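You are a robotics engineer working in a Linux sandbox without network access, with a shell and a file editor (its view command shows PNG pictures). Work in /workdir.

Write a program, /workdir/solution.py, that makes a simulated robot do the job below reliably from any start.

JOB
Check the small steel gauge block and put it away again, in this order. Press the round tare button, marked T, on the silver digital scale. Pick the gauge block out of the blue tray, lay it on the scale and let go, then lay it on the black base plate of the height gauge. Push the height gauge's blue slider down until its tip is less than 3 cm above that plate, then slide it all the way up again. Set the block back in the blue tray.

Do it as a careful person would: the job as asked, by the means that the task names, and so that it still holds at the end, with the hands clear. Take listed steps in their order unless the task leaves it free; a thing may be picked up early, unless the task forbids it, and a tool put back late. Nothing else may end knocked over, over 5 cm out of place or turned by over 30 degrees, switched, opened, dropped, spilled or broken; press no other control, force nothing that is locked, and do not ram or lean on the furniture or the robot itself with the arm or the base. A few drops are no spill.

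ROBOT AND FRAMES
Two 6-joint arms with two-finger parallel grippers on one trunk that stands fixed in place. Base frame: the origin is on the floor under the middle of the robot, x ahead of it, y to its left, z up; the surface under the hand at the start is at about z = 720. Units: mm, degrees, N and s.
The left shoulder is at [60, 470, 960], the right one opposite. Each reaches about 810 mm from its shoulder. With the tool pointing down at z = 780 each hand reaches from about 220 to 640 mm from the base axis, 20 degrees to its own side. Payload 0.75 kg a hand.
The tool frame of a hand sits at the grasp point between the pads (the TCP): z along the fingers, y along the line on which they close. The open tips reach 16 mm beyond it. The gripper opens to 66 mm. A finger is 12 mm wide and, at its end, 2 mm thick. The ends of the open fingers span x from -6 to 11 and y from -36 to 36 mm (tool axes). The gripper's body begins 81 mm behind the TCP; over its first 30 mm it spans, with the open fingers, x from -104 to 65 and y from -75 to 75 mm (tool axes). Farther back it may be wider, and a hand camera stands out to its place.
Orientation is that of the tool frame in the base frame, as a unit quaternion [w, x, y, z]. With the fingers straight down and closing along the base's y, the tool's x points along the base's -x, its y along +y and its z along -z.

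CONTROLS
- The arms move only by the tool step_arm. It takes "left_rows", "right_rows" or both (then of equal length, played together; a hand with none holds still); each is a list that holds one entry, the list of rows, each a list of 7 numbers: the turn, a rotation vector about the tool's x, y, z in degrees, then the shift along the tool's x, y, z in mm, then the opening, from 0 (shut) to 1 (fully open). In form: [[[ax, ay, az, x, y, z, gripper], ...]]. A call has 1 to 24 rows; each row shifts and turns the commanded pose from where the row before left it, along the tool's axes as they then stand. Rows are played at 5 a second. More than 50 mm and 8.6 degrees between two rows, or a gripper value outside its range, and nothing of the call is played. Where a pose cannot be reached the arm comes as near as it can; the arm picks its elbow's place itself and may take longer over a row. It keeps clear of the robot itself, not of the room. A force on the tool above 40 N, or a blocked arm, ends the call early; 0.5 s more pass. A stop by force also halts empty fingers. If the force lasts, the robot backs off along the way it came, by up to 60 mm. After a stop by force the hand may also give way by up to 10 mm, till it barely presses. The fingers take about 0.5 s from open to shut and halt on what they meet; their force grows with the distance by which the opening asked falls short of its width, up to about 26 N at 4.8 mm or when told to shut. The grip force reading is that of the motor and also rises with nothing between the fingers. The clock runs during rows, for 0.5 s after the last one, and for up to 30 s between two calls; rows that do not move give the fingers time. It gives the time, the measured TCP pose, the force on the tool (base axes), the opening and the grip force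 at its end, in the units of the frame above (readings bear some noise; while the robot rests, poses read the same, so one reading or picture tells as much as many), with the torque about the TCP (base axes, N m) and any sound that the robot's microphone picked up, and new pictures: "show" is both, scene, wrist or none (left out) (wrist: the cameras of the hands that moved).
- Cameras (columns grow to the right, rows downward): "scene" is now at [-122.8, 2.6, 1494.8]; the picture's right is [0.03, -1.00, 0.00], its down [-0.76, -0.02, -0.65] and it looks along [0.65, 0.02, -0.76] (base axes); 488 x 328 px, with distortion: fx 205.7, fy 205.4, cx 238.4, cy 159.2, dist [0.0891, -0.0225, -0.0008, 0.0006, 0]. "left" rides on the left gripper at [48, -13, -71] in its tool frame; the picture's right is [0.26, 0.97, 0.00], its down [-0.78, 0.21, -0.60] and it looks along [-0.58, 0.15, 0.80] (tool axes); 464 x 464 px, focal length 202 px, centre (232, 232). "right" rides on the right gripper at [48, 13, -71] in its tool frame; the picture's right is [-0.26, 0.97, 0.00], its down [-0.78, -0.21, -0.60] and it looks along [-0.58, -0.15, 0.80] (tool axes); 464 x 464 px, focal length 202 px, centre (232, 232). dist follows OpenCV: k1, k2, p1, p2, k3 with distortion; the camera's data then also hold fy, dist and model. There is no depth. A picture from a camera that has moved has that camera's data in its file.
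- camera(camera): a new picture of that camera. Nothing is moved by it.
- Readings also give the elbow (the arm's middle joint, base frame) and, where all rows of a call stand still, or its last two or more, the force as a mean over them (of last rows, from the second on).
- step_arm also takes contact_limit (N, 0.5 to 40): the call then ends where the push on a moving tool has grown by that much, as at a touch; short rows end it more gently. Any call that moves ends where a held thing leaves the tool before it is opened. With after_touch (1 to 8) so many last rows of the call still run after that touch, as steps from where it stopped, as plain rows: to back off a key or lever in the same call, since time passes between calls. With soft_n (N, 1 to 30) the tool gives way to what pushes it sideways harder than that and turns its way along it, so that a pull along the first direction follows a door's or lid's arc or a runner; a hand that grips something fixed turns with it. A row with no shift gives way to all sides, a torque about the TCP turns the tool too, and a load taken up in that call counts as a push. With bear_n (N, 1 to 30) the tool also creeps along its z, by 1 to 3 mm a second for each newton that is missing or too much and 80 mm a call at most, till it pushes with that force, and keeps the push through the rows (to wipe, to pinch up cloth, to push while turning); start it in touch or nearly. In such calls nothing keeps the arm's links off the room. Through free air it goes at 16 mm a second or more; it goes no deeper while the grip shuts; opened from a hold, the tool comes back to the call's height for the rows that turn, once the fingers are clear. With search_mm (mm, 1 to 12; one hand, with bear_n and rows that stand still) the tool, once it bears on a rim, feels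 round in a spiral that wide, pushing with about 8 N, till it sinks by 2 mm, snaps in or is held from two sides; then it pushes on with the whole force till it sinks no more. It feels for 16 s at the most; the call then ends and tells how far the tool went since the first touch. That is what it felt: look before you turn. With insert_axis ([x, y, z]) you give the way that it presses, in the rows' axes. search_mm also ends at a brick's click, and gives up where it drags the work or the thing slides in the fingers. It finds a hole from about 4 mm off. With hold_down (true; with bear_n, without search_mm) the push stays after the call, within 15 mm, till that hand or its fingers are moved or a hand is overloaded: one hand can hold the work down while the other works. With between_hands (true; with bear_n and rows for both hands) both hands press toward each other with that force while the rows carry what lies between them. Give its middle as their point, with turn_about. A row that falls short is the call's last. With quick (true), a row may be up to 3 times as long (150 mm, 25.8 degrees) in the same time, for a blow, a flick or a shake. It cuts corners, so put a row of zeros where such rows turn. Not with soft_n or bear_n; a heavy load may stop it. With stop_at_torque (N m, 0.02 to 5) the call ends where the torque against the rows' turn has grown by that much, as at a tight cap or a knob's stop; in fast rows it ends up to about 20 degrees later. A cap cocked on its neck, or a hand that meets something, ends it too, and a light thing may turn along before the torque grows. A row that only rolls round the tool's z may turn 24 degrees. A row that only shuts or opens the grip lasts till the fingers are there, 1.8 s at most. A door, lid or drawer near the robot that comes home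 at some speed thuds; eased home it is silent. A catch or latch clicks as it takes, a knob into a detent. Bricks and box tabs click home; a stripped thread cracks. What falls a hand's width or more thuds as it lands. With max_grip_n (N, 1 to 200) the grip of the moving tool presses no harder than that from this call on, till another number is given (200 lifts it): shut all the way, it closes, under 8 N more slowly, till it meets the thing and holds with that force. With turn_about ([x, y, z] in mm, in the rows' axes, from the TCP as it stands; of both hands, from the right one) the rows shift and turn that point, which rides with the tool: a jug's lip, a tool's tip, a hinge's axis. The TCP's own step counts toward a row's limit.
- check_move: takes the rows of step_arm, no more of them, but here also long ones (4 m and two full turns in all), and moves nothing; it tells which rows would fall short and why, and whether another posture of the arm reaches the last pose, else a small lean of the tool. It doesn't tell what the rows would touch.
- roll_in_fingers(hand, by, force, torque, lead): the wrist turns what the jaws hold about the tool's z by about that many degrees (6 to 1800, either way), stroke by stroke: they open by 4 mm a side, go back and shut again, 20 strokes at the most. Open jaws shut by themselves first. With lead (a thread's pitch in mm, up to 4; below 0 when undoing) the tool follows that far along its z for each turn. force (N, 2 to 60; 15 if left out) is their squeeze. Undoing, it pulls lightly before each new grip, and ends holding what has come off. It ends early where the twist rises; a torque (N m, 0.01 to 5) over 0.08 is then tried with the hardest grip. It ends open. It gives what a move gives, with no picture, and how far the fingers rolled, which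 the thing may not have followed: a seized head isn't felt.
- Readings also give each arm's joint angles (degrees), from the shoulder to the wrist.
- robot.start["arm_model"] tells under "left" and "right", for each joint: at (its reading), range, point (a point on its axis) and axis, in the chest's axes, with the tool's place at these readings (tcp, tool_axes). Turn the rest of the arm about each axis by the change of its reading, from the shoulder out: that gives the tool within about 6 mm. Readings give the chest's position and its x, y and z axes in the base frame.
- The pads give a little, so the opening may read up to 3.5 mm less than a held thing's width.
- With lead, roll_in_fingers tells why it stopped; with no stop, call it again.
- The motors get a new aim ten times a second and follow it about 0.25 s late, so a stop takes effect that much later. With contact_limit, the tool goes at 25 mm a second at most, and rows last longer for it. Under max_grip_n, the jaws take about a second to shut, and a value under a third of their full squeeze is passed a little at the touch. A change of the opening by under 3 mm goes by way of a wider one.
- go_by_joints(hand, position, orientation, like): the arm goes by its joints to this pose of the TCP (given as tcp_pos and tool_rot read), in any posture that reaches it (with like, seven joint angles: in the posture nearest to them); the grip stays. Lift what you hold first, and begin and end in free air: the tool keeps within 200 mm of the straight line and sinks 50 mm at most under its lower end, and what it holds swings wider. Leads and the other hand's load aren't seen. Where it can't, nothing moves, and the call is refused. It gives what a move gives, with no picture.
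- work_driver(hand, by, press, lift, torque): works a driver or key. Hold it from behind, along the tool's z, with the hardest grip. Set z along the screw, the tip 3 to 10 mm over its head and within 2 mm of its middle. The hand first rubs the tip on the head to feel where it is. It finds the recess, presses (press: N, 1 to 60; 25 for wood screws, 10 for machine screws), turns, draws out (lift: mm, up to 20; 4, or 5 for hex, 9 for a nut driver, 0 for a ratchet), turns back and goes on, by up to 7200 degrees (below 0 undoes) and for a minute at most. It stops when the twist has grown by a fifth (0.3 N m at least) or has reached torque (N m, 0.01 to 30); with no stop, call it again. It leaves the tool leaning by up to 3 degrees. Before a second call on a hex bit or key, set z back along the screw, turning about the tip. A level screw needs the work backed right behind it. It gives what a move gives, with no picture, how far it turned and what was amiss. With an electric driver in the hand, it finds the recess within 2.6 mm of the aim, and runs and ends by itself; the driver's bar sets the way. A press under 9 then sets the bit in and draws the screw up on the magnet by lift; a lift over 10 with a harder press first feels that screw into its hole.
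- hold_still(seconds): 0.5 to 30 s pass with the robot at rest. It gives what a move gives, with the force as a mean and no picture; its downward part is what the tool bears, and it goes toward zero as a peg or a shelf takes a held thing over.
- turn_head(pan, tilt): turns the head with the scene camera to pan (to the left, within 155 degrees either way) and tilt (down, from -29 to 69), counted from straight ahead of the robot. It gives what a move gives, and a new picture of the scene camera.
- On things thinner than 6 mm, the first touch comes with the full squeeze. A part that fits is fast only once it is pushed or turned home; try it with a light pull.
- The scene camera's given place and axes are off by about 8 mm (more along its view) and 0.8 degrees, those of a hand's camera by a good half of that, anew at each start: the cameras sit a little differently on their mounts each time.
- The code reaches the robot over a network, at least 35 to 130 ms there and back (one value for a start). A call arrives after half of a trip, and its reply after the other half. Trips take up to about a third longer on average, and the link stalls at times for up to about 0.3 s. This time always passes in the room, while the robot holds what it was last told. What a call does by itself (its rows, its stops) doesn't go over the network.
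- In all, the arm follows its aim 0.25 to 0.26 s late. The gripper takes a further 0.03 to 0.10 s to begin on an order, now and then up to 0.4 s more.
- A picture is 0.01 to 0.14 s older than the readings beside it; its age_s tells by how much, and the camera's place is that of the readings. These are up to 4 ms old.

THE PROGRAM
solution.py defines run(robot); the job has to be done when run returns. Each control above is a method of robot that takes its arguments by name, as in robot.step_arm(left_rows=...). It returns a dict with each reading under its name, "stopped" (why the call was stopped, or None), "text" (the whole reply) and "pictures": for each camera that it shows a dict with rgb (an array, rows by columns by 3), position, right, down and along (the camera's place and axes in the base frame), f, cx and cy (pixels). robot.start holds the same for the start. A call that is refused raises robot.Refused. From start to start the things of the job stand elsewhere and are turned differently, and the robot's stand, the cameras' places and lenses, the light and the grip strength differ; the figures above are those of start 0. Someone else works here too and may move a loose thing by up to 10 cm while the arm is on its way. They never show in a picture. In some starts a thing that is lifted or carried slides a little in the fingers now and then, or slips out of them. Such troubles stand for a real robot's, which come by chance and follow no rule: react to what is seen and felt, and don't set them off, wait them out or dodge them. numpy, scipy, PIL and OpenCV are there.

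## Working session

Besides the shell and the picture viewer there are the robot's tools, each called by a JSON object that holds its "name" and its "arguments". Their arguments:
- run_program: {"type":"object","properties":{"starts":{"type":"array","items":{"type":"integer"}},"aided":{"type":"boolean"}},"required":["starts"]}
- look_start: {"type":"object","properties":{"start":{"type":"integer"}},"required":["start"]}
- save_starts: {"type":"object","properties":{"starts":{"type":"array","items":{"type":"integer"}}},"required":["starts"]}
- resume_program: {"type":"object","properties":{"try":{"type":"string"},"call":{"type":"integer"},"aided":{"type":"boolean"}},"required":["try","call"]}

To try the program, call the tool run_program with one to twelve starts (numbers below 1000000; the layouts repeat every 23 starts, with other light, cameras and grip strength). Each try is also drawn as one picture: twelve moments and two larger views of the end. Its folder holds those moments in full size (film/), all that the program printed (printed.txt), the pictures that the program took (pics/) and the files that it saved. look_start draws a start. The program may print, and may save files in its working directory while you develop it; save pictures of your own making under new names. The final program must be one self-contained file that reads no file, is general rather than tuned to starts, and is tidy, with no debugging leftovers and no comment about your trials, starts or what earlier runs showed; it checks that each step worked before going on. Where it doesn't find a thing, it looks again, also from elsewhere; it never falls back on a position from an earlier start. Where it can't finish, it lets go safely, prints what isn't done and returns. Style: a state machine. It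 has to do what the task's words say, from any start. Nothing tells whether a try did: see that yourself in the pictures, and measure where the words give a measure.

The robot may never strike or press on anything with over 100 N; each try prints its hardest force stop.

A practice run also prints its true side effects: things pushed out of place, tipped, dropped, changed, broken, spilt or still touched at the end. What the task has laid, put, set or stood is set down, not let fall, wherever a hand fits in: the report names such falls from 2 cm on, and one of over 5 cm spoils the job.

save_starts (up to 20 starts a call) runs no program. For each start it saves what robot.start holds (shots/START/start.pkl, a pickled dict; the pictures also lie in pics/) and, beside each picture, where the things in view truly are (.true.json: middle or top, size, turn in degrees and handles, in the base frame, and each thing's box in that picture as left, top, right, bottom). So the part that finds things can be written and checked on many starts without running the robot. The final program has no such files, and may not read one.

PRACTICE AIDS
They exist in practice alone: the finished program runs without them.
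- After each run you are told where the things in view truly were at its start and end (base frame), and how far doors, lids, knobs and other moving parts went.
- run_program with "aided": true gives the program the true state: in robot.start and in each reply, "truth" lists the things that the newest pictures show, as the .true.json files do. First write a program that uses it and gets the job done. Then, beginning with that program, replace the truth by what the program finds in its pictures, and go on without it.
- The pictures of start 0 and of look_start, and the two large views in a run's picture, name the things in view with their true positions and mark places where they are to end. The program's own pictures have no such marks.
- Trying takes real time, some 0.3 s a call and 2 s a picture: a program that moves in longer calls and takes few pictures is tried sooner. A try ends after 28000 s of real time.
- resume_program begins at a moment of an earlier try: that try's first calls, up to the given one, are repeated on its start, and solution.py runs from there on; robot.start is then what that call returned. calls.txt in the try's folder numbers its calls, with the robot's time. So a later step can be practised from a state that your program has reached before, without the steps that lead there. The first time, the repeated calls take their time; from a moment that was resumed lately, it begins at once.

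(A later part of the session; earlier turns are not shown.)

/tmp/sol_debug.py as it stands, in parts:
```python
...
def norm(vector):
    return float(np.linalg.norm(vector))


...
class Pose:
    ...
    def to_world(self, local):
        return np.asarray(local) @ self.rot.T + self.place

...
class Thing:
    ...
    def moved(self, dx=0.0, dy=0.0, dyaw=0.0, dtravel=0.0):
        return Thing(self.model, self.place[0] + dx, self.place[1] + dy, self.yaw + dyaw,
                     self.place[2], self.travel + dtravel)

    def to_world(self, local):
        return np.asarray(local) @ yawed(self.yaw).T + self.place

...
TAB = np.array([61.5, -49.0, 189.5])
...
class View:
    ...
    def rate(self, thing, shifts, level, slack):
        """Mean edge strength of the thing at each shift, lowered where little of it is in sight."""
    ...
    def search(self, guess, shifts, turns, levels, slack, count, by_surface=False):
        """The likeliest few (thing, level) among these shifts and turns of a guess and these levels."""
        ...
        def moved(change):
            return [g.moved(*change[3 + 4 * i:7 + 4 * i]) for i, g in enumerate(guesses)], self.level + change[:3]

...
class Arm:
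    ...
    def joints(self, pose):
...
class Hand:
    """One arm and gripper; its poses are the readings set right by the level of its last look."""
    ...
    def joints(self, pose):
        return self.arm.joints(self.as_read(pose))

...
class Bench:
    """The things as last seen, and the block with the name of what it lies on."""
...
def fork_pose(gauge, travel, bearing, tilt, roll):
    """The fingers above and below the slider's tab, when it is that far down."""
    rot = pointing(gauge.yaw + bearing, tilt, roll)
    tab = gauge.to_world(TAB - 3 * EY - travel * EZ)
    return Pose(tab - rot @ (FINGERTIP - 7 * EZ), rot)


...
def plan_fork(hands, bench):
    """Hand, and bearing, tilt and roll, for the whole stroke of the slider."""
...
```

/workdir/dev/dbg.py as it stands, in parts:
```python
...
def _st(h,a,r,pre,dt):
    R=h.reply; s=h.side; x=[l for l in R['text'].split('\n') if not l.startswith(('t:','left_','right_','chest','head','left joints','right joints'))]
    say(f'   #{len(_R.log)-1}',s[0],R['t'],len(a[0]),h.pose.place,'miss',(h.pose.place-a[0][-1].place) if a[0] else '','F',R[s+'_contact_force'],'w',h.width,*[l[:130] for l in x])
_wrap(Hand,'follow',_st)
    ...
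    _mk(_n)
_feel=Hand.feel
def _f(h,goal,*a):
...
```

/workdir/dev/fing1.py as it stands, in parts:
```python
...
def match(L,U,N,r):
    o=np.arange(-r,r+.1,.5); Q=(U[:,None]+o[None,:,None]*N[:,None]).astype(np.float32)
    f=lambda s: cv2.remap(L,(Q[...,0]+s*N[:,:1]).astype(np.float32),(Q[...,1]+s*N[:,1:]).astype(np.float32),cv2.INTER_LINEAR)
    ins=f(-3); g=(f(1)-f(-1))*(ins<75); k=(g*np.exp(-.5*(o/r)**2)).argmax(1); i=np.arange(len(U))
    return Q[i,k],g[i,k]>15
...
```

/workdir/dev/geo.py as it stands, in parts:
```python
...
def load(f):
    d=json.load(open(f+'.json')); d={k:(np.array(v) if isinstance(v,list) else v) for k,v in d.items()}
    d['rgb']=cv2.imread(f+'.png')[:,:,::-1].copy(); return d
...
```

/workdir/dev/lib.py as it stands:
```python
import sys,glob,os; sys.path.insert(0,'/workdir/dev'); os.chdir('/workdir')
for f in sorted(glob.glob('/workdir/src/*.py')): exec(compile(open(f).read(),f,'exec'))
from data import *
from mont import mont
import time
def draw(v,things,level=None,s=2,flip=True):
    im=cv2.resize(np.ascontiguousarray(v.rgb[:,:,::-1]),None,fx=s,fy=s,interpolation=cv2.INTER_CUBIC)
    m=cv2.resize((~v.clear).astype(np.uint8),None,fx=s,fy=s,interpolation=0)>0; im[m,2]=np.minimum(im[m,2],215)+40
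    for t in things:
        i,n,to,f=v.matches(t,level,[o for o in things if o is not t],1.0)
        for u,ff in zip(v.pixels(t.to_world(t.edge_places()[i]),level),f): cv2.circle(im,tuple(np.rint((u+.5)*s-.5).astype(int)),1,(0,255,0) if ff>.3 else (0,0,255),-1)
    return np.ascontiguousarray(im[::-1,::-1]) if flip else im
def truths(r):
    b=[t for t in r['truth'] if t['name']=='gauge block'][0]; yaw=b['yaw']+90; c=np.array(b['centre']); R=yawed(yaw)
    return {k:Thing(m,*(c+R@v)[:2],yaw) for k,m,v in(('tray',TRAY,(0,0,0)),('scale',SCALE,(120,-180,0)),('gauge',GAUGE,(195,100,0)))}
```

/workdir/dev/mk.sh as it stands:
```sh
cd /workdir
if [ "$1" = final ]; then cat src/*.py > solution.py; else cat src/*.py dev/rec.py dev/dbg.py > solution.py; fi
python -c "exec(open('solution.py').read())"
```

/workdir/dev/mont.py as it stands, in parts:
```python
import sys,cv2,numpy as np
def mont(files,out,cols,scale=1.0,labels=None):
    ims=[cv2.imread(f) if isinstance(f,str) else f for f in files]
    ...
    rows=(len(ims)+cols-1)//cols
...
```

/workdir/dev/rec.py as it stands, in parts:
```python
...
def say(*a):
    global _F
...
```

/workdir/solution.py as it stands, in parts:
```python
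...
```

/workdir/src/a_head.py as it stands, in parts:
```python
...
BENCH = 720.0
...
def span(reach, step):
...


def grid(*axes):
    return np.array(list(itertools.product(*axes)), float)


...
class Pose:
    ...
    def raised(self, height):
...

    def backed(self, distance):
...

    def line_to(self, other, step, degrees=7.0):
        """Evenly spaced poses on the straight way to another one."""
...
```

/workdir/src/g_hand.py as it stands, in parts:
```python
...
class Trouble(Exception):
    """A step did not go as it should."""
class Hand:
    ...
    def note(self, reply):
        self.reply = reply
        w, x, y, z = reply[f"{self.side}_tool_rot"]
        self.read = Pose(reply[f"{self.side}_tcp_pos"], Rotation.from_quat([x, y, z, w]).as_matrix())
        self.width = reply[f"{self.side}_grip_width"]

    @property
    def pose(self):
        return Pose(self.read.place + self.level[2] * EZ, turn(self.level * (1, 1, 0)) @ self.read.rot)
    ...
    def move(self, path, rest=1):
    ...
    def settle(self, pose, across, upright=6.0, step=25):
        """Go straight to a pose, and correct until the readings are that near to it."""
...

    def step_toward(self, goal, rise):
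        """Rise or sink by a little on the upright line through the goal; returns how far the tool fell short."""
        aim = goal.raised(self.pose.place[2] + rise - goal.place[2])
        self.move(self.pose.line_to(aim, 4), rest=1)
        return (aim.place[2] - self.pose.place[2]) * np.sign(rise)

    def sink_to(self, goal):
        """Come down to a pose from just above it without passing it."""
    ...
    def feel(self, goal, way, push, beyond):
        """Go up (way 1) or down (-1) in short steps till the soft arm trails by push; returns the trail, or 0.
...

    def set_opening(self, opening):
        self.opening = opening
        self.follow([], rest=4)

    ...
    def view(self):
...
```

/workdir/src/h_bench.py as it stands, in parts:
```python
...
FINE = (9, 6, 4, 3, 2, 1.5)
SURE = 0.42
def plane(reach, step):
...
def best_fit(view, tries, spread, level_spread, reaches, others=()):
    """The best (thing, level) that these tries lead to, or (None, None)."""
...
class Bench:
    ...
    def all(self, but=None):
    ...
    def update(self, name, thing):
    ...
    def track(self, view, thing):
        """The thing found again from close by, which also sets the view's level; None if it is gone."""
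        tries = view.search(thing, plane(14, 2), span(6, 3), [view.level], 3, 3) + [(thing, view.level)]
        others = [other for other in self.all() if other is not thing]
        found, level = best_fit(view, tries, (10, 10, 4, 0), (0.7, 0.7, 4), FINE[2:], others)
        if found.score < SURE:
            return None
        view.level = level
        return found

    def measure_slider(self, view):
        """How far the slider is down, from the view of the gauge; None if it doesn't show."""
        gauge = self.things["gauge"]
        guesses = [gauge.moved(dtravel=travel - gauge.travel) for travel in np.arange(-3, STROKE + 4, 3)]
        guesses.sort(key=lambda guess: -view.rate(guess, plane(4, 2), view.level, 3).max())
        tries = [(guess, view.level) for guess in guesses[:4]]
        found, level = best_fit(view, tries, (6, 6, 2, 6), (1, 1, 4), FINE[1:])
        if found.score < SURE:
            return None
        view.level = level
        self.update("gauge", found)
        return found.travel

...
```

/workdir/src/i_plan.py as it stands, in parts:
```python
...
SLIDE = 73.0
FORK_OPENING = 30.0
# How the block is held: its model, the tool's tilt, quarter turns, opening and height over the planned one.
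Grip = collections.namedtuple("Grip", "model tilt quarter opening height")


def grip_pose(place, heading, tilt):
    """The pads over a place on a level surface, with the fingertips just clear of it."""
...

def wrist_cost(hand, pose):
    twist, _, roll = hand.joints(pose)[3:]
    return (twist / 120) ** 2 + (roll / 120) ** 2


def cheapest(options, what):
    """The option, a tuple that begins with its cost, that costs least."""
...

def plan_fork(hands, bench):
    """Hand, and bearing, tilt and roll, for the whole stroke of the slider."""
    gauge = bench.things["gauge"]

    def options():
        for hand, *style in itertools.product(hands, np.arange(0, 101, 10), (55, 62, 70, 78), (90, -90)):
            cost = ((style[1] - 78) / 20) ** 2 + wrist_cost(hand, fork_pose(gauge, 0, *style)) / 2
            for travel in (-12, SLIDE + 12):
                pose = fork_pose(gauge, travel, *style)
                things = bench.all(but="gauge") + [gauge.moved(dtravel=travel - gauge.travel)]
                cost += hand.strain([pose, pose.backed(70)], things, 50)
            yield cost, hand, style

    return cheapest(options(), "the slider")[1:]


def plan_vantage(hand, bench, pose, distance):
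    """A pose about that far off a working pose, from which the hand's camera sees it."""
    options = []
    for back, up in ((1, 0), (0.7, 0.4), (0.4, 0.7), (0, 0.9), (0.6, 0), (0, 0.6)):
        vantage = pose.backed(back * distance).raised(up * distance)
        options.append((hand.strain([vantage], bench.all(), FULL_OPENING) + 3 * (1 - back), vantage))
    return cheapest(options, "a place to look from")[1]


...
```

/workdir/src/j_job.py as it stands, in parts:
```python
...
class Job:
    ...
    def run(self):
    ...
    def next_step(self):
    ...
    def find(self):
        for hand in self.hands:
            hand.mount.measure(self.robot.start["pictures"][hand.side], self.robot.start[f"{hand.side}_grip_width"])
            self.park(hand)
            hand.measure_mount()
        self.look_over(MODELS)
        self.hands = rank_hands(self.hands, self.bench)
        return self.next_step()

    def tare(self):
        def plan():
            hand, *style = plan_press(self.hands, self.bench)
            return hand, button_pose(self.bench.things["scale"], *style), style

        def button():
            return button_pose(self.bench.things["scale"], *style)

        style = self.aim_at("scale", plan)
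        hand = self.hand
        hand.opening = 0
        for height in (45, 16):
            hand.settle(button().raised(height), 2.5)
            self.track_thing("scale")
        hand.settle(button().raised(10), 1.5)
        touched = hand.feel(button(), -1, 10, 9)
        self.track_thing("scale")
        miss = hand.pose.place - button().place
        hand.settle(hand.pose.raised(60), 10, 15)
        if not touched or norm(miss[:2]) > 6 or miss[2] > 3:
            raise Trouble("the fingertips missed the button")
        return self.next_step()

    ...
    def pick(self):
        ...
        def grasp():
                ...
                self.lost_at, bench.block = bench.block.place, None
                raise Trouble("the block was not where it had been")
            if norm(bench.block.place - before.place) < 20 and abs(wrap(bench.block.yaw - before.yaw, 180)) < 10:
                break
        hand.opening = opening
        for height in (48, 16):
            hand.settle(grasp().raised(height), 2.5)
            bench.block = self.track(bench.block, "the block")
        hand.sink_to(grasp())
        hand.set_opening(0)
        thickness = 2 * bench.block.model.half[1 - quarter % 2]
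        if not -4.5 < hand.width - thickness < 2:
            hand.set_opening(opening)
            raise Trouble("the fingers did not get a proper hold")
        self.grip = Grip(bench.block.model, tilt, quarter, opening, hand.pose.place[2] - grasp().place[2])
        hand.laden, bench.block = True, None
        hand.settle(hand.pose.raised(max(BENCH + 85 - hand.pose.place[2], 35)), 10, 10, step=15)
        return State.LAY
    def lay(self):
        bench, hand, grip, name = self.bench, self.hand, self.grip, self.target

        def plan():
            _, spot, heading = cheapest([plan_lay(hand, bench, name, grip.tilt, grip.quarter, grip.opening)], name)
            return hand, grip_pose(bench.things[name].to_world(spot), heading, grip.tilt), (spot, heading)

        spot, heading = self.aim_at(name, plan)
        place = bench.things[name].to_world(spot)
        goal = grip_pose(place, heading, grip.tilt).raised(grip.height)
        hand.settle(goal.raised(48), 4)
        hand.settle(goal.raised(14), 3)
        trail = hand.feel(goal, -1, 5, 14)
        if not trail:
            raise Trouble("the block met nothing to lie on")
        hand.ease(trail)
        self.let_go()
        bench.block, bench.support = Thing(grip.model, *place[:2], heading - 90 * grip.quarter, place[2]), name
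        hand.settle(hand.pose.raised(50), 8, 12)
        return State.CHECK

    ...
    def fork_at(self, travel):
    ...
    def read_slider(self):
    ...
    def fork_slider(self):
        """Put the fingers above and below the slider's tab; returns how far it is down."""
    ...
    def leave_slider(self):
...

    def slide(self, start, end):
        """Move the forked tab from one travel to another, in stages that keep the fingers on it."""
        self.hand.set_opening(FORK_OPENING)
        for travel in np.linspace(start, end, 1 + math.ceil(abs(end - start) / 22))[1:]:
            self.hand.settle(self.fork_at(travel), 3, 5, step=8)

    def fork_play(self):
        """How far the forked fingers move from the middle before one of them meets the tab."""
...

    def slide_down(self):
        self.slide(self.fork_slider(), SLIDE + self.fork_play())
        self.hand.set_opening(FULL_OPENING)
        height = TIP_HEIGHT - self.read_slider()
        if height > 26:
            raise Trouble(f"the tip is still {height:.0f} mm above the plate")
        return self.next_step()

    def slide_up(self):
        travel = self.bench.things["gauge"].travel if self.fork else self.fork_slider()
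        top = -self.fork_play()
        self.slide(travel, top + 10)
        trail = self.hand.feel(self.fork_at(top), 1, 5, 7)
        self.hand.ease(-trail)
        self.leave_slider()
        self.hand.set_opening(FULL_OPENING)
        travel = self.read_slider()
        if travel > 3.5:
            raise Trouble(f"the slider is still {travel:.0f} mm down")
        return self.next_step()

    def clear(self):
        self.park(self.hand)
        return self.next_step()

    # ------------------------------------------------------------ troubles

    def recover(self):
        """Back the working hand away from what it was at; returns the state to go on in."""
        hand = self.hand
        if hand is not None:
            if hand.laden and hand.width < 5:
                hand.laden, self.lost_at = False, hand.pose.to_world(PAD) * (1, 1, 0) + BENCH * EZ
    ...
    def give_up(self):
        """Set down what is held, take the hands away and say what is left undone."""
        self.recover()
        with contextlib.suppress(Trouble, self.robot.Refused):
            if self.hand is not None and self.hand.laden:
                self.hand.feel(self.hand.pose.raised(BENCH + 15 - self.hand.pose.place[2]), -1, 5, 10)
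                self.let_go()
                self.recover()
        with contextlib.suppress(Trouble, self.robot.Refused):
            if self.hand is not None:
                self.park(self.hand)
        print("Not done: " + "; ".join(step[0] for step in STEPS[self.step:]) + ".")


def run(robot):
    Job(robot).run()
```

{"name": "resume_program", "arguments": {"try": "006_start14", "call": 165, "aided": true}}

```text
start 14: the program ran to its end; ended at 301 s after 12 calls; force stops 1, the hardest at 40 N; side effects: gauge slider is still touched; picture: runs/012_start14/film.png
truly, at the start (base frame, mm): digital scale tare button middle [245.0, -156.0, 739.0], slid to -0.0 (shut 0.0, open 2.0); gauge block middle [387.0, 34.0, 728.0], turned -135.0 degrees; digital scale pan top [358.0, -191.0, 738.0], turned -135.0 degrees; height gauge plate top [577.0, -14.0, 760.0], turned -135.0 degrees; gauge slider middle [636.0, -78.0, 908.0], slid to 1.5 (shut 0.0, open 90.0); parts tray top [387.0, 34.0, 724.0], turned -45.0 degrees; digital scale middle [345.0, -178.0, 729.0], turned -135.0 degrees; parts tray middle [387.0, 34.0, 737.0], turned -45.0 degrees; aluminium blank middle [398.0, -380.0, 732.0], turned -132.0 degrees; chip brush middle [575.0, -238.0, 728.0], turned -129.0 degrees
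truly, at the end (base frame, mm): gauge block middle [553.0, -21.0, 764.0], turned 109.0 degrees; digital scale pan top [357.0, -188.0, 738.0], turned -137.0 degrees; height gauge plate top [577.0, -14.0, 760.0], turned -135.0 degrees; gauge slider middle [636.0, -78.0, 909.0], slid to -0.0 (shut 0.0, open 90.0); parts tray top [388.0, 34.0, 724.0], turned -45.0 degrees; height gauge middle [596.0, -33.0, 858.0], turned -135.0 degrees; chip brush middle [575.0, -238.0, 728.0], turned -129.0 degrees; parts tray middle [388.0, 34.0, 737.0], turned -45.0 degrees; digital scale middle [344.0, -175.0, 729.0], turned -137.0 degrees; sanding block middle [668.0, -371.0, 735.0], turned -127.0 degrees; aluminium blank middle [398.0, -380.0, 732.0], turned -132.0 degrees; wiping cloth middle [838.0, 194.0, 730.0], turned -132.0 degrees
truly, parts that move: digital scale tare button slides from 0 (shut) to 2 (open) mm: -0 at the start, -0 to -0 on the way, -0 at the end; gauge slider slides from 0 (shut) to 90 (open) mm: 1.5 at the start, -0 to 1.7 on the way, -0 at the end
shut [612.3, -135.0, 906.3] [-7.8, -8.6, 2.6] 30.2 0.0  [1.7] [45.2, 47.1, 0.0, 71.3, -84.8, 51.5, 19.2] [0.  0.1 0. ]
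up [612.5, -134.4, 907.3] [-10.3, -11.0, 1.1] 30.2 0.1  [1.7] [45.2, 47.1, 0.0, 70.8, -84.0, 51.6, 17.8] [-0.3  0.1 -0.6]
up [612.4, -134.5, 906.8] [-9.4, -8.1, -3.1] 30.2 0.0  [1.7] [45.2, 47.1, 0.0, 70.7, -83.6, 51.6, 17.2] [-0.6  0.2 -0.9]
up [614.1, -133.3, 909.9] [0.4, 1.6, -4.0] 30.5 0.7  [1.7] [45.1, 47.1, 0.0, 70.2, -83.6, 51.5, 17.6] [-0.3  0.   0. ]
up [614.2, -133.3, 910.1] [7.4, 5.7, -8.8] 30.8 1.7  [1.7] [45.1, 47.1, 0.0, 70.2, -83.6, 51.5, 17.3] [-0.3  0.  -0.1]
up [614.0, -133.4, 910.1] [18.2, 18.9, -10.9] 30.8 1.7  [1.6] [45.1, 47.1, 0.0, 70.2, -83.5, 51.5, 17.2] [-0.4 -0.  -0.4]
up [613.1, -134.3, 911.0] [13.4, 13.2, -14.8] 31.1 2.2  [1.1] [45.2, 46.9, 0.0, 70.3, -83.2, 51.8, 17.2] [-0.4  0.3 -0.2]
up [613.1, -134.5, 912.3] [13.9, 13.8, -15.1] 31.6 3.3  [-0.0] [45.2, 46.8, 0.0, 70.3, -83.2, 51.8, 17.2] [-0.4  0.2 -0. ]
up [612.9, -134.4, 912.3] [21.4, 21.5, -17.8] 32.0 4.1  [-0.0] [45.2, 46.8, 0.0, 70.4, -83.1, 51.8, 16.6] [-0.6  0.3 -0.5]
up [612.9, -134.4, 912.5] [18.1, 18.5, -21.3] 32.5 4.8  [-0.0] [45.2, 46.7, 0.0, 70.4, -83.1, 51.8, 16.5] [-0.5  0.3 -0.6]
up [613.0, -134.5, 912.5] [20.9, 19.9, -25.4] 32.4 5.4  [-0.0] [45.2, 46.7, 0.0, 70.4, -83.2, 51.8, 16.8] [-0.4  0.2 -0.4]
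up [612.5, -134.4, 913.8] [3.6, 4.3, 1.1] 33.7 1.7 stopped in row 2 (ri [-0.0] [45.2, 46.5, 0.0, 70.5, -83.1, 51.8, 17.2] [-0.4  0.1  0.2]
```

```bash
cd /workdir; cp /tmp/sol_debug.py solution.py; cat dev/plan1.py dev/data.py; cat > /tmp/a.py <<'E'
exec(open('/workdir/dev/lib.py').read())
import pickle,json
class FR:
    def __init__(s,st): s.start=st
for n in range(23):
    st=pickle.load(open(f'shots/{n}/start.pkl','rb'))
    tr=json.load(open(glob.glob(f'shots/{n}/pics/*scene*.true.json')[0]))
    tr=tr if isinstance(tr,list) else tr.get('things',tr)
    try: T=truths({'truth':tr})
    except Exception as e: print(n,'?',[t['name'] for t in tr]); continue
    b=Bench(); b.things=T
    hands=[Hand(FR(st),s) for s in('left','right')]
    h,style=plan_fork(hands,b)
    g=T['gauge']; tab=g.to_world(TAB)
    print(n,h.side,[int(x) for x in style],'tab',tab.round(),'r',round(norm((tab-h.arm.shoulder)[:2])),'other',round(min(norm((tab-o.arm.shoulder)[:2]) for o in hands if o is not h)),h.joints(fork_pose(g,73,*style)).round())
E
python /tmp/a.py
```

```text
from lib import *
class FR:
    def __init__(s,r): s.start=r
import json
for n in range(23):
    r=pickle.load(open(f'shots/{n}/start.pkl','rb'))
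    T={}
    for f in glob.glob(f'shots/{n}/**/*.true.json',recursive=True):
        j=json.load(open(f)); 
        for t in (j if isinstance(j,list) else j.get('things',[])): T[t['name']]=t
    if 'gauge block' not in T: print(n,'no block',list(T)); continue
    B=Bench(); B.things=truths({'truth':[T['gauge block']]}); H=[Hand(FR(r),s) for s in('left','right')]; t0=time.time()
    H=rank_hands(H,B); o=f"{n:2d} {B.things['tray'].place[:2].round()} {H[0].side[0]}"
    p=plan_press(H,B); o+=f' press {p[0].side[0]} {p[1]:.0f} {p[2]}'
    t=B.things['tray']; blk=Thing(BLOCK,*t.place[:2],t.yaw,724)
    for name in('scale','gauge','tray'):
        h,tilt,q,op=plan_carry(H,B,blk,name); c,spot,hd=plan_lay(h,B,name,tilt,q,op)
        o+=f' | {h.side[0]} t{tilt} q{q} o{op:.0f} c{c:.1f} {spot[:2].round()} h{wrap(hd):.0f}'
        w=B.things[name].to_world(spot); blk=Thing(BLOCK,*w[:2],hd-90*q,w[2])
    try:
        h,st=plan_fork(H,B); o+=f' | fork {h.side[0]} {[int(x) for x in st]}'
    except Trouble as e: o+=' NOFORK'
    print(o,f'{time.time()-t0:.0f}s')
import pickle,glob,re,numpy as np
def runs(pat='runs/004_*'):
    for d in sorted(glob.glob(pat),key=lambda s:int(s.split('start')[-1].split('_')[0])):
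        yield int(d.split('start')[-1].split('_')[0]),pickle.load(open(d+'/log.pkl','rb'))
def views(tag,pat='runs/004_*'):
    for n,L in runs(pat):
        for t,side,p,R,r in L:
            if t==tag: yield n,side,r
def bgr(p,flip=True):
    a=p['rgb'][:,:,::-1]
    return np.ascontiguousarray(a[::-1,::-1] if flip else a)
0 left [20, 70, 90] tab [654. 201. 910.] r 653 other 896 [-40.  21. -33.  88.  54. -27.]
1 left [20, 70, 90] tab [556. 136. 910.] r 598 other 783 [-52.  25. -37.  84.  64. -33.]
2 left [20, 70, 90] tab [672. 251. 910.] r 650 other 946 [-34.  24. -36.  94.  50. -31.]
3 left [40, 70, 90] tab [606. 246. 910.] r 591 other 901 [-42.  22. -33.  77.  73. -30.]
4 left [40, 70, 90] tab [586. 251. 910.] r 570 other 893 [-43.  25. -37.  78.  73. -34.]
5 right [100, 78, 90] tab [ 681. -326.  910.] r 638 other 1010 [ -3.  23. -41. 103.  58. -42.]
6 left [50, 70, 90] tab [656. 372. 910.] r 604 other 1032 [-28.  21. -33.  79.  70. -29.]
7 left [20, 70, 90] tab [556.  99. 910.] r 620 other 755 [-55.  20. -31.  80.  67. -26.]
8 left [10, 70, 90] tab [606. 130. 910.] r 644 other 812 [-47.  24. -36.  92.  52. -31.]
9 left [20, 70, 90] tab [606. 137. 910.] r 640 other 817 [-48.  19. -31.  82.  62. -25.]
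10 left [60, 78, 90] tab [398. 530. 910.] r 344 other 1056 [-19.  34. -56.  55.  98. -62.]
11 left [30, 70, 90] tab [656. 253. 910.] r 635 other 937 [-37.  21. -33.  84.  60. -27.]
12 left [40, 70, 90] tab [656. 351. 910.] r 608 other 1015 [-29.  25. -37.  85.  62. -33.]
13 left [50, 78, 90] tab [606. 380. 910.] r 554 other 1011 [-31.  25. -45.  88.  75. -44.]
14 right [30, 70, -90] tab [ 604. -111.  910.] r 652 other 796 [ 49.  20. -32. -85.  58.  25.]
15 left [40, 70, 90] tab [606. 252. 910.] r 588 other 906 [-41.  22. -34.  78.  72. -31.]
16 right [40, 70, -90] tab [ 609. -106.  910.] r 659 other 796 [ 47.  24. -36. -95.  48.  31.]
17 left [20, 70, 90] tab [556. 120. 910.] r 607 other 771 [-54.  23. -35.  82.  66. -30.]
18 left [20, 70, 90] tab [606. 145. 910.] r 636 other 823 [-48.  21. -32.  83.  61. -26.]
19 left [50, 78, 90] tab [606. 321. 910.] r 566 other 961 [-37.  20. -38.  83.  80. -37.]
20 left [50, 78, 90] tab [546. 251. 910.] r 534 other 870 [-47.  20. -38.  76.  88. -38.]
21 left [40, 70, 90] tab [598. 251. 910.] r 580 other 899 [-42.  23. -35.  78.  72. -32.]
22 left [40, 70, 90] tab [556. 201. 910.] r 565 other 835 [-49.  22. -34.  74.  78. -32.]
```

```bash
cd /workdir; for s in 0 5 10 14; do echo "--- $s"; sed 's/stops so far.*//' runs/006_start$s/trace.txt | awk '/^== /{st=$2} {if(st=="tare"||st=="lay"||st=="pick") print}' | grep -v 'miss  F' | python -c "
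import sys,re
n=0
for l in sys.stdin:
    m=re.search(r'#(\d+) . \S+ (\d+) \[(.*?)\] miss \[(.*?)\] F \[(.*?)\] w (\S+)(.*)',l)
    if m:
        p=eval(m[3]);d=eval(m[4]);F=eval(m[5])
        if p[2]<795: print(f'{p[2]:.0f}/{d[2]:+.1f}/{F[2]:.0f}({F[0]:.0f},{F[1]:.0f})'+('C' if 'click' in l else '')+('S' if 'stopped' in l else ''),end=' ')
    elif l.startswith('=='): print(); print(l.split()[1],end=': ')
"; echo; done | cut -c1-700
```

```text
--- 0

tare: 781/+6.6/5(4,5) 773/-0.8/4(-2,-2) 768/-0.1/6(1,1) 763/-0.8/6(-6,-6) 759/+0.3/5(-10,-12) 758/+2.1/10(-8,-9)C 758/+4.1/10(1,-0) 758/+4.0/10(-9,-9) 782/-35.8/-8(-2,-2) 
pick: 
lay: 776/+2.9/4(3,-2) 770/-1.5/3(8,-6) 765/-1.4/4(-10,11) 761/+0.0/4(-16,16) 758/+0.9/5(-19,16) 757/+3.7/7(-10,9) 757/+4.0/6(-13,12) 758/-8.5/1(6,-6) 780/-27.9/-7(-2,2) 
pick: 
pick: 
pick: 
pick: 
pick: 
pick: 
--- 5

tare: 776/+1.5/7(3,-0) 768/+0.3/7(-2,-1) 768/+0.2/6(-2,-1) 764/-0.4/8(-4,-2) 760/-0.2/8(-4,0) 756/+0.4/10(-6,-1)C 756/+3.5/30(-16,-2) 756/+4.3/16(-12,-2)S 
tare: 772/-1.8/7(-9,-2) 773/-1.1/7(-9,-4) 769/+0.4/7(-6,-2) 766/+0.6/7(-4,-3) 762/+0.0/9(-0,0)C 760/+2.7/16(1,-0) 760/+3.7/27(-9,-3) 761/+5.2/1(0,1)S 
tare: 775/+0.9/7(3,2) 768/-0.6/7(2,1) 763/-0.9/8(-1,-1) 759/+0.4/9(-2,-1)C 758/+2.6/24(-5,-7) 758/+4.0/18(-11,-5)S 
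tare: 775/+0.7/8(3,2) 768/-0.2/6(-2,0) 767/-1.3/6(-8,-2) 767/-1.3/2(-1,-1) 765/+2.2/7(-4,-1) 760/-0.7/6(-9,-2) 758/+1.6/16(-9,-3)C 758/+3.6/34(-9,-5) 758/+4.2/16(-10,-3)S 
tare: 774/-0.1/8(3,1) 767/-0.7/7(-1,0) 767/-1.5/7(-4,-1) 767/-1.0/1(-9,-3) 764/+1.0/7(-8,-2) 761/+1.0/7(-5,-1) 758/+1.3/8(1,-2)C 758/+3.3/16(-3,-2) 758/+3.8/26(0,-1) 758/+4.0/19(-5,-3)S 
tare: 775/+0.6/8(3,1) 766/-1.6/8(-4,-0) 766/-1.7/4(-5,-2) 767/-1.5/1(-9,-3) 765/+2.4/6(-9,-2) 762/+0.8/7(-1,-1) 758/+0.7/9(-2,-2)C 757/+2.6/23(-6,-6) 758/+4.4/12(-6,-3)S 
tare: 775/+0.7/8(2,2) 768/-0.6/7(2,1) 765/+1.1/7(3,2) 760/-0.7/8(-1,-2) 758/+1.9/23(-4,-3)C 758/+3.7/33(-10,-7) 758/+4.1/25(-13,-5)S 
--- 10

tare: 776/+2.0/5(-6,5) 774/+0.1/4(5,-4) 774/-0.5/2(-2,0) 772/+3.0/6(3,-5) 765/-2.5/4(-5,5) 761/-0.1/5(-7,4) 758/+0.6/7(-14,11)C 757/+3.9/13(-12,11) 757/+3.8/16(-8,7) 757/+3.8/21(-9,9) 782/-34.2/-9(-3,2) 
pick: 
lay: 780/+5.3/5(5,-2) 772/-2.6/4(2,-1) 768/-0.4/6(-2,-1) 761/-2.9/5(-9,3) 760/+3.1/9(-11,5) 760/+3.9/13(-11,4) 760/-6.9/2(-6,2) 792/-17.7/-9(-2,2) 
pick: 779/+2.9/5(-2,0) 776/-0.2/4(-4,1) 768/+1.1/5(5,-2) 764/+0.6/6(5,-2) 760/-1.4/4(-3,3) 784/-20.7/-10(1,1) 
lay: 790/-1.4/6(4,-0) 786/+0.7/5(3,-4) 783/+0.1/3(2,-1) 780/+1.8/16(-9,4) 778/+1.5/24(-12,1) 778/+4.1/4(-1,-1)S 
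lay: 792/+0.1/5(2,-3) 788/-0.7/4(-1,3) 783/-0.2/6(-2,0) 779/-0.2/9(-7,1) 778/+3.3/20(-16,1) 779/+4.1/7(-2,0)S 
lay: 792/-0.5/7(1,0) 788/+0.2/7(5,-1) 783/-0.8/6(1,-0) 779/-0.2/7(1,-1) 778/+3.5/19(0,-5) 778/+3.9/30(-9,-3) 779/-7.1/4(1,2) 
pick: 789/-0.2/8(5,-1) 784/-0.8/7(6,-0) 782/-0.1/6(3,-3) 
lay: 793/-0.1/7(5,-1) 759/-0.1/7(2,-1) 755/-0.2/6(-2,4) 751/-0.1/6(-2,2) 747/+0.0/10(-7,4) 745/+1.7/18(-10,7) 742/+1.2/24(-11,6) 740/+1.8/31(-8,6) 740/+3.9/36(-10,5) 740/-6.5/13(-10,2) 781/-9.3/-11(4,-4) 
--- 14

tare: 777/+1.7/6(2,2) 769/+0.3/6(1,-0) 769/-0.4/4(-2,-1) 764/-0.7/6(-4,-4) 759/-0.7/7(-6,-6) 757/+1.8/11(-9,-8)C 757/+3.7/22(-13,-16) 757/+4.3/29(-15,-20) 757/+4.3/0(-3,-1)S 
tare: 774/+0.3/6(2,5) 768/+0.4/6(1,3) 763/-1.2/6(-1,-1) 759/+0.0/8(-5,-8)C 759/+3.8/21(-8,-12) 760/+4.5/1(2,3)S 
tare: 779/+3.5/5(4,3) 774/-0.8/3(1,2) 766/-1.5/5(-4,-5) 762/-0.4/7(-8,-8) 758/+0.5/8(-8,-9)C 757/+3.2/16(-8,-12) 757/+3.8/22(-10,-14) 757/+4.0/29(-14,-18) 
pick: 
lay: 776/+2.2/6(-4,-3) 772/+0.5/6(1,1) 768/+0.2/5(2,1) 764/+0.0/4(4,3) 763/+2.7/11(2,2) 763/+3.7/14(-2,-1) 763/-6.5/2(2,2) 
pick: 775/-1.4/5(-10,-5) 776/-0.3/5(-10,-5) 767/+0.9/6(-5,-4) 763/-0.5/5(-8,-5) 760/-0.3/5(-7,-4) 791/-13.6/-9(9,6) 
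lay: 792/-4.7/2(10,10) 788/+0.0/3(-24,-24) 786/+2.1/3(1,2) 784/+1.8/4(-5,-6) 784/+4.1/6(-20,-19) 784/-8.3/2(-7,-7) 
```

```bash
cd /workdir; python - <<'E'
import pickle
L=pickle.load(open('runs/006_start0/log.pkl','rb'))
for n,k,r in L:
    if 'click' in r.get('text',''): print(list(r)); print([l for l in r['text'].split('\n') if 'click' in l]); break
import collections,re
c=collections.Counter()
for s in (0,5,10,14):
    for n,k,r in pickle.load(open(f'runs/006_start{s}/log.pkl','rb')):
        for l in r.get('text','').split('\n'):
            if not l.startswith(('t:','left_','right_','chest','head')): c[re.sub(r'[-\d.]+','#',l)[:150]]+=1
for l,n in c.most_common(): print(n,l)
E
```

```text
['stopped', 'text', 't', 'left_tcp_pos', 'left_tool_rot', 'left_contact_force', 'left_moment', 'left_grip_width', 'left_finger_force', 'left_joint angles', 'left_elbow', 'right_tcp_pos', 'right_tool_rot', 'right_contact_force', 'right_moment', 'right_grip_width', 'right_finger_force', 'right_joint angles', 'right_elbow', "right joints allow a turn about the tool's z of", 'chest position', 'chest axes', 'head pan, tilt', 'heard']
['heard: click']
468 stops so far: #, the hardest at # N
422 right joints allow a turn about the tool's z of: [#, #]
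227 left joints allow a turn about the tool's z of: [#, #]
14 stopped in row # (right hand): the force on the tool passed its limit at # N (the readings are from after the stop); the commanded pose is now the mea
12 heard: click
2 stopped in row # (left hand): the force on the tool passed its limit at # N (the readings are from after the stop); the commanded pose is now the meas
```

```bash
cd /workdir; python - <<'E'
import re
def sub(f,a,b):
    s=open(f).read(); assert s.count(a)==1,(f,a,s.count(a)); open(f,'w').write(s.replace(a,b))
def between(f,a,b,new):
    s=open(f).read(); i=s.index(a); j=s.index(b,i); open(f,'w').write(s[:i]+new+s[j:])
G='src/g_hand.py'
sub(G,'''        self.width = reply[f"{self.side}_grip_width"]
''','''        self.width = reply[f"{self.side}_grip_width"]
        self.upward_force = reply[f"{self.side}_contact_force"][2]
        self.clicked = "click" in str(reply.get("heard"))
''')
between(G,'    def step_toward','    def set_opening','''    def sink(self, goal, beyond, push, click=False):
        """Sink in short steps on the upright line through the goal, and at most that far beyond it.

        Ends at a touch: when the force has grown by push, the tool stays behind its command, or it clicks.
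        Returns how far the tool then trails its command, or None if it met nothing.
        """
        trail, free = 0.0, 6.0
        while (left := self.pose.place[2] - goal.place[2]) > -beyond:
            aim = goal.raised(left - np.clip(left / 2, 2.5, 6))
            self.move([aim])
            short = self.pose.place[2] - aim.place[2]
            trail = max(short + (trail if short > 1 else 0), 0)
            if self.upward_force > free + push or trail > push + (1 if left < 4 else 12) or (click and self.clicked):
                return trail
            if short < 1 and left > 6:
                free = max(free, self.upward_force)
        return None

    def ease(self, trail):
        """Take the press off what the tool bears on."""
        self.move([self.pose.raised(trail + 3)])

''')
P='src/i_plan.py'
sub(P,'''def wrist_cost(''','''def fork_play(tilt):
    """How far the forked fingers move from the middle before one of them meets the tab."""
    pitch = math.radians(abs(90 - tilt))
    return (FORK_OPENING / 2 - 10 * math.sin(pitch)) / math.cos(pitch) - 5.2


def lifting_tilt(hand, gauge, travel, bearing, roll, slope):
    """The fork's tilt at that travel for a given slope of the upper arm.

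    Far out the shoulder can hold the slider's weight but not raise it, so the wrist does the lifting.
    """
    tilts = np.arange(110, 45, -8)
    slopes = [hand.joints(fork_pose(gauge, travel, bearing, tilt, roll))[1] for tilt in tilts]
    return float(np.interp(slope, np.maximum.accumulate(slopes), tilts))


def wrist_cost(''')
between(P,'def plan_fork','def plan_vantage','''def plan_fork(hands, bench):
    """Hand, and bearing, tilt and roll, for pushing the slider down and lifting it again."""
    gauge = bench.things["gauge"]

    def strain(hand, travel, *style):
        pose = fork_pose(gauge, travel, *style)
        things = bench.all(but="gauge") + [gauge.moved(dtravel=travel - gauge.travel)]
        return hand.strain([pose, pose.backed(70)], things, 50)

    def options():
        for hand, bearing, tilt, roll in itertools.product(hands, range(0, 101, 10), (55, 62, 70, 78), (90, -90)):
            cost = sum(strain(hand, travel, bearing, tilt, roll) for travel in (SLIDE + 12, -12))
            if cost < math.inf:
                lowest = fork_pose(gauge, SLIDE - 5, bearing, tilt, roll)
                last_tilt = lifting_tilt(hand, gauge, -15, bearing, roll, hand.joints(lowest)[1])
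                cost += strain(hand, -15, bearing, last_tilt, roll) + wrist_cost(hand, lowest) / 2
                yield cost + ((tilt - 72) / 15) ** 2 + ((bearing - 50) / 60) ** 2, hand, Fork(bearing, tilt, roll)

    return cheapest(options(), "the slider")[1:]


''')
sub(P,'''Grip = collections.namedtuple("Grip", "model tilt quarter opening height")
''','''Grip = collections.namedtuple("Grip", "model tilt quarter opening height")
# How the fingers straddle the slider's tab: their heading from the gauge's, their tilt and their roll.
Fork = collections.namedtuple("Fork", "bearing tilt roll")
''')
J='src/j_job.py'
between(J,'''        hand.settle(button().raised(10), 1.5)''','''        return self.next_step()''','''        hand.settle(button().raised(10), 1.5)
        hand.sink(button(), 8, 8, click=True)
        pressed = hand.clicked
        hand.settle(hand.pose.raised(60), 10, 15)
        if not pressed:
            raise Trouble("the button did not click")
''')
sub(J,'''        hand.sink_to(grasp())
''','''        trail = hand.sink(grasp(), -1, 4)
        if trail is not None:
            if hand.pose.place[2] > grasp().place[2] + 4:
                raise Trouble("something holds the fingers up")
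            hand.ease(trail)
''')
sub(J,'''        trail = hand.feel(goal, -1, 5, 14)
        if not trail:
''','''        trail = hand.sink(goal, 14, 4)
        if trail is None:
''')
between(J,'    def slide(self','    def clear(self','''    def slide_down(self):
        hand, start = self.hand, self.fork_slider()
        self.hand.set_opening(FORK_OPENING)
        end = SLIDE + fork_play(self.fork.tilt)
        for travel in stages(start, end, 22):
            self.hand.settle(self.fork_at(travel), 4, 5, step=8)
        self.hand.set_opening(FULL_OPENING)
        height = TIP_HEIGHT - self.read_slider()
        if height > 26:
            raise Trouble(f"the tip is still {height:.0f} mm above the plate")
        return self.next_step()

    def slide_up(self):
        start = self.bench.things["gauge"].travel if self.fork else self.fork_slider()
        hand, gauge = self.hand, self.bench.things["gauge"]
        start -= fork_play(self.fork.tilt) - 3
        hand.set_opening(FORK_OPENING)
        hand.settle(self.fork_at(start), 5, 6, step=8)
        top = -fork_play(90) - 3
        for travel in [*stages(start, top, 18), top]:
            tilt = lifting_tilt(hand, gauge, travel, self.fork.bearing, self.fork.roll, hand.joints(hand.pose)[1])
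            self.fork = self.fork._replace(tilt=tilt)
            hand.move(hand.pose.line_to(self.fork_at(travel), 6))
        hand.move([self.fork_at(top + 8)])
        self.leave_slider()
        hand.set_opening(FULL_OPENING)
        travel = self.read_slider()
        if travel > 3.5:
            raise Trouble(f"the slider is still {travel:.0f} mm down")
        return self.next_step()

''')
sub(J,'hand, start = self.hand, self.fork_slider()','start = self.fork_slider()')
sub(J,"self.hand.feel(self.hand.pose.raised(BENCH + 15 - self.hand.pose.place[2]), -1, 5, 10)","self.hand.sink(self.hand.pose.raised(BENCH + 15 - self.hand.pose.place[2]), 10, 4)")
sub('src/a_head.py','''def grid(*axes):''','''def stages(start, end, step):
    return np.linspace(start, end, 1 + math.ceil(abs(end - start) / step))[1:]


def grid(*axes):''')
between('dev/dbg.py','_feel=Hand.feel','def run(robot)','''_sink=Hand.sink
def _f(h,goal,*a,**k):
    r=_sink(h,goal,*a,**k); say('  sink',r,'miss',h.pose.place-goal.place); return r
Hand.sink=_f
''')
sub('dev/dbg.py',"'head','left joints','right joints'))]","'head','left joints','right joints','stops so far'))]")
sub('dev/dbg.py',"'w',h.width,","'w',h.width,R[s+'_finger_force'],'j',R[s+'_joint angles'][1],")
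H='src/h_bench.py'
between(H,'''        guesses.sort(key''','''        if found.score < SURE:
            return None
        view.level = level
        self.update("gauge"''','''        guesses.sort(key=lambda guess: -view.rate(guess, plane(8, 2), view.level, 3).max())
        tilts = view.level + grid(span(4, 2), span(4, 2), [0])
        tries = [(guess, view.level) for guess in guesses[:3]]
        tries += [t for guess in guesses[:2] for t in view.search(guess, plane(12, 3), span(3, 3), tilts, 3, 2)]
        found, level = best_fit(view, tries, (10, 10, 4, 6), (3, 3, 6), FINE[1:])
''')
E
sed -i 's/h.joints(fork_pose(g,73,\*style)).round())/h.joints(fork_pose(g,73,*style)).round(),(tl:=lifting_tilt(h,g,-15,style[0],style[2],h.joints(fork_pose(g,68,*style))[1])),h.joints(fork_pose(g,-15,style[0],tl,style[2])).round())/' /tmp/a.py; python /tmp/a.py | cut -c1-170; sh dev/mk.sh
```

```text
0 left [20, 70, 90] tab [654. 201. 910.] r 653 other 896 [-40.  21. -33.  88.  54. -27.] 95.46982309415249 [-41.  22. -35. 112.  70. -40.]
1 left [30, 70, 90] tab [556. 136. 910.] r 598 other 783 [-53.  19. -30.  76.  74. -27.] 93.79329418089817 [-54.  19. -30.  96.  87. -31.]
2 left [20, 70, 90] tab [672. 251. 910.] r 650 other 946 [-34.  24. -36.  94.  50. -31.] 95.53542169609628 [-35.  25. -38. 117.  67. -45.]
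3 left [40, 70, 90] tab [606. 246. 910.] r 591 other 901 [-42.  22. -33.  77.  73. -30.] 93.84765677870469 [-43.  22. -33.  97.  86. -34.]
4 left [40, 70, 90] tab [586. 251. 910.] r 570 other 893 [-43.  25. -37.  78.  73. -34.] 93.67296093830468 [-44.  25. -37.  96.  88. -37.]
5 right [30, 70, -90] tab [ 681. -326.  910.] r 638 other 1010 [  25.   31.  -45. -114.   41.   46.] 95.51379910868437 [  25.   32.  -47. -134.   63.   60.]
6 left [50, 70, 90] tab [656. 372. 910.] r 604 other 1032 [-28.  21. -33.  79.  70. -29.] 94.17140206402516 [-29.  22. -33.  99.  84. -34.]
7 left [20, 70, 90] tab [556.  99. 910.] r 620 other 755 [-55.  20. -31.  80.  67. -26.] 94.51253494515329 [-56.  20. -32. 101.  81. -33.]
8 left [20, 70, 90] tab [606. 130. 910.] r 644 other 812 [-49.  18. -30.  82.  62. -24.] 95.0969362151063 [-50.  19. -31. 105.  76. -34.]
9 left [20, 70, 90] tab [606. 137. 910.] r 640 other 817 [-48.  19. -31.  82.  62. -25.] 95.05121563031828 [-49.  20. -32. 106.  75. -35.]
10 left [50, 70, 90] tab [398. 530. 910.] r 344 other 1056 [-21.  42. -58.  58.  86. -62.] 92.18654015073562 [-22.  42. -56.  68. 107. -59.]
11 left [30, 70, 90] tab [656. 253. 910.] r 635 other 937 [-37.  21. -33.  84.  60. -27.] 95.00824272175927 [-38.  22. -34. 107.  75. -37.]
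12 left [40, 70, 90] tab [656. 351. 910.] r 608 other 1015 [-29.  25. -37.  85.  62. -33.] 94.6137114057207 [-31.  26. -38. 106.  78. -41.]
13 left [60, 70, 90] tab [606. 380. 910.] r 554 other 1011 [-30.  24. -36.  73.  79. -34.] 93.06389047088628 [-32.  24. -35.  92.  93. -35.]
14 right [40, 70, -90] tab [ 604. -111.  910.] r 652 other 796 [ 47.  25. -38. -96.  49.  33.] 95.52974164440154 [  48.   26.  -39. -119.   67.   47.]
15 left [40, 70, 90] tab [606. 252. 910.] r 588 other 906 [-41.  22. -34.  78.  72. -31.] 93.86783282987723 [-43.  23. -34.  97.  86. -35.]
16 right [40, 70, -90] tab [ 609. -106.  910.] r 659 other 796 [ 47.  24. -36. -95.  48.  31.] 95.63559977566203 [  48.   25.  -38. -119.   66.   46.]
17 left [20, 70, 90] tab [556. 120. 910.] r 607 other 771 [-54.  23. -35.  82.  66. -30.] 94.44455339436273 [-55.  24. -35. 103.  80. -37.]
18 left [20, 70, 90] tab [606. 145. 910.] r 636 other 823 [-48.  21. -32.  83.  61. -26.] 95.00630783555175 [-49.  21. -33. 106.  75. -36.]
19 left [50, 70, 90] tab [606. 321. 910.] r 566 other 961 [-36.  24. -36.  76.  75. -33.] 93.45199704576535 [-37.  25. -36.  94.  90. -36.]
20 left [50, 70, 90] tab [546. 251. 910.] r 534 other 870 [-46.  24. -36.  70.  83. -36.] 92.60126828288209 [-47.  24. -35.  88.  97. -35.]
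21 left [40, 70, 90] tab [598. 251. 910.] r 580 other 899 [-42.  23. -35.  78.  72. -32.] 93.77359318317758 [-43.  24. -35.  97.  87. -36.]
22 left [40, 70, 90] tab [556. 201. 910.] r 565 other 835 [-49.  22. -34.  74.  78. -32.] 93.18287085485258 [-50.  23. -33.  92.  92. -33.]
```

```bash
cd /workdir; cat > dev/sum.py <<'E'
import sys,glob,re,numpy as np
for d in sorted(glob.glob(f'/workdir/runs/{sys.argv[1]}_*'),key=lambda s:int(s.split('start')[-1])):
    try: T=open(d+'/trace.txt').read().split('\n')
    except Exception: print(d,'no trace'); continue
    out=[];st='';mx={};t=0
    for l in T:
        if l.startswith('=='):
            st=l.split()[1]
            if st not in('recover',): out.append('|'+{'slide_down':'DN','slide_up':'UP','seek_block':'seek'}.get(st,st))
        elif l.startswith('!!'): out.append('!!'+l[3:50]+'!!')
        elif (m:=re.match(r'\s+(\d+)(\w\w) (OK|FAIL)(?: (\S+) (\S+))?',l)):
            ok=m[3]=='OK'
            if not ok: out.append(f'{m[1]}{m[2]}X')
            elif len(sys.argv)>2 or float(m[5])<0.5 or (m[4] in '12'): out.append(f'{m[1]}{m[2]}{"" if m[4] not in "12" else "L"+m[4]}{m[5][1:4]}')
        elif (m:=re.match(r'\s+sink (\S+) miss \[(.*)\]',l)): out.append('s%+.0f'%eval(m[2])[2]+('n' if m[1]=='None' else ''))
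        elif (m:=re.search(r'#\d+ . (\S+) .*F \[(.*?)\]',l)):
            t=float(m[1]); F=np.linalg.norm(eval(m[2]))
            if F>34: out.append(f'F{F:.0f}')
            if 'heard' in l and 'click' not in l: out.append(l[l.index('heard'):][:30])
    print(d.split('/')[-1],f'{t:.0f}s',' '.join(out)[:900])
E
```

```text
(no output)
```

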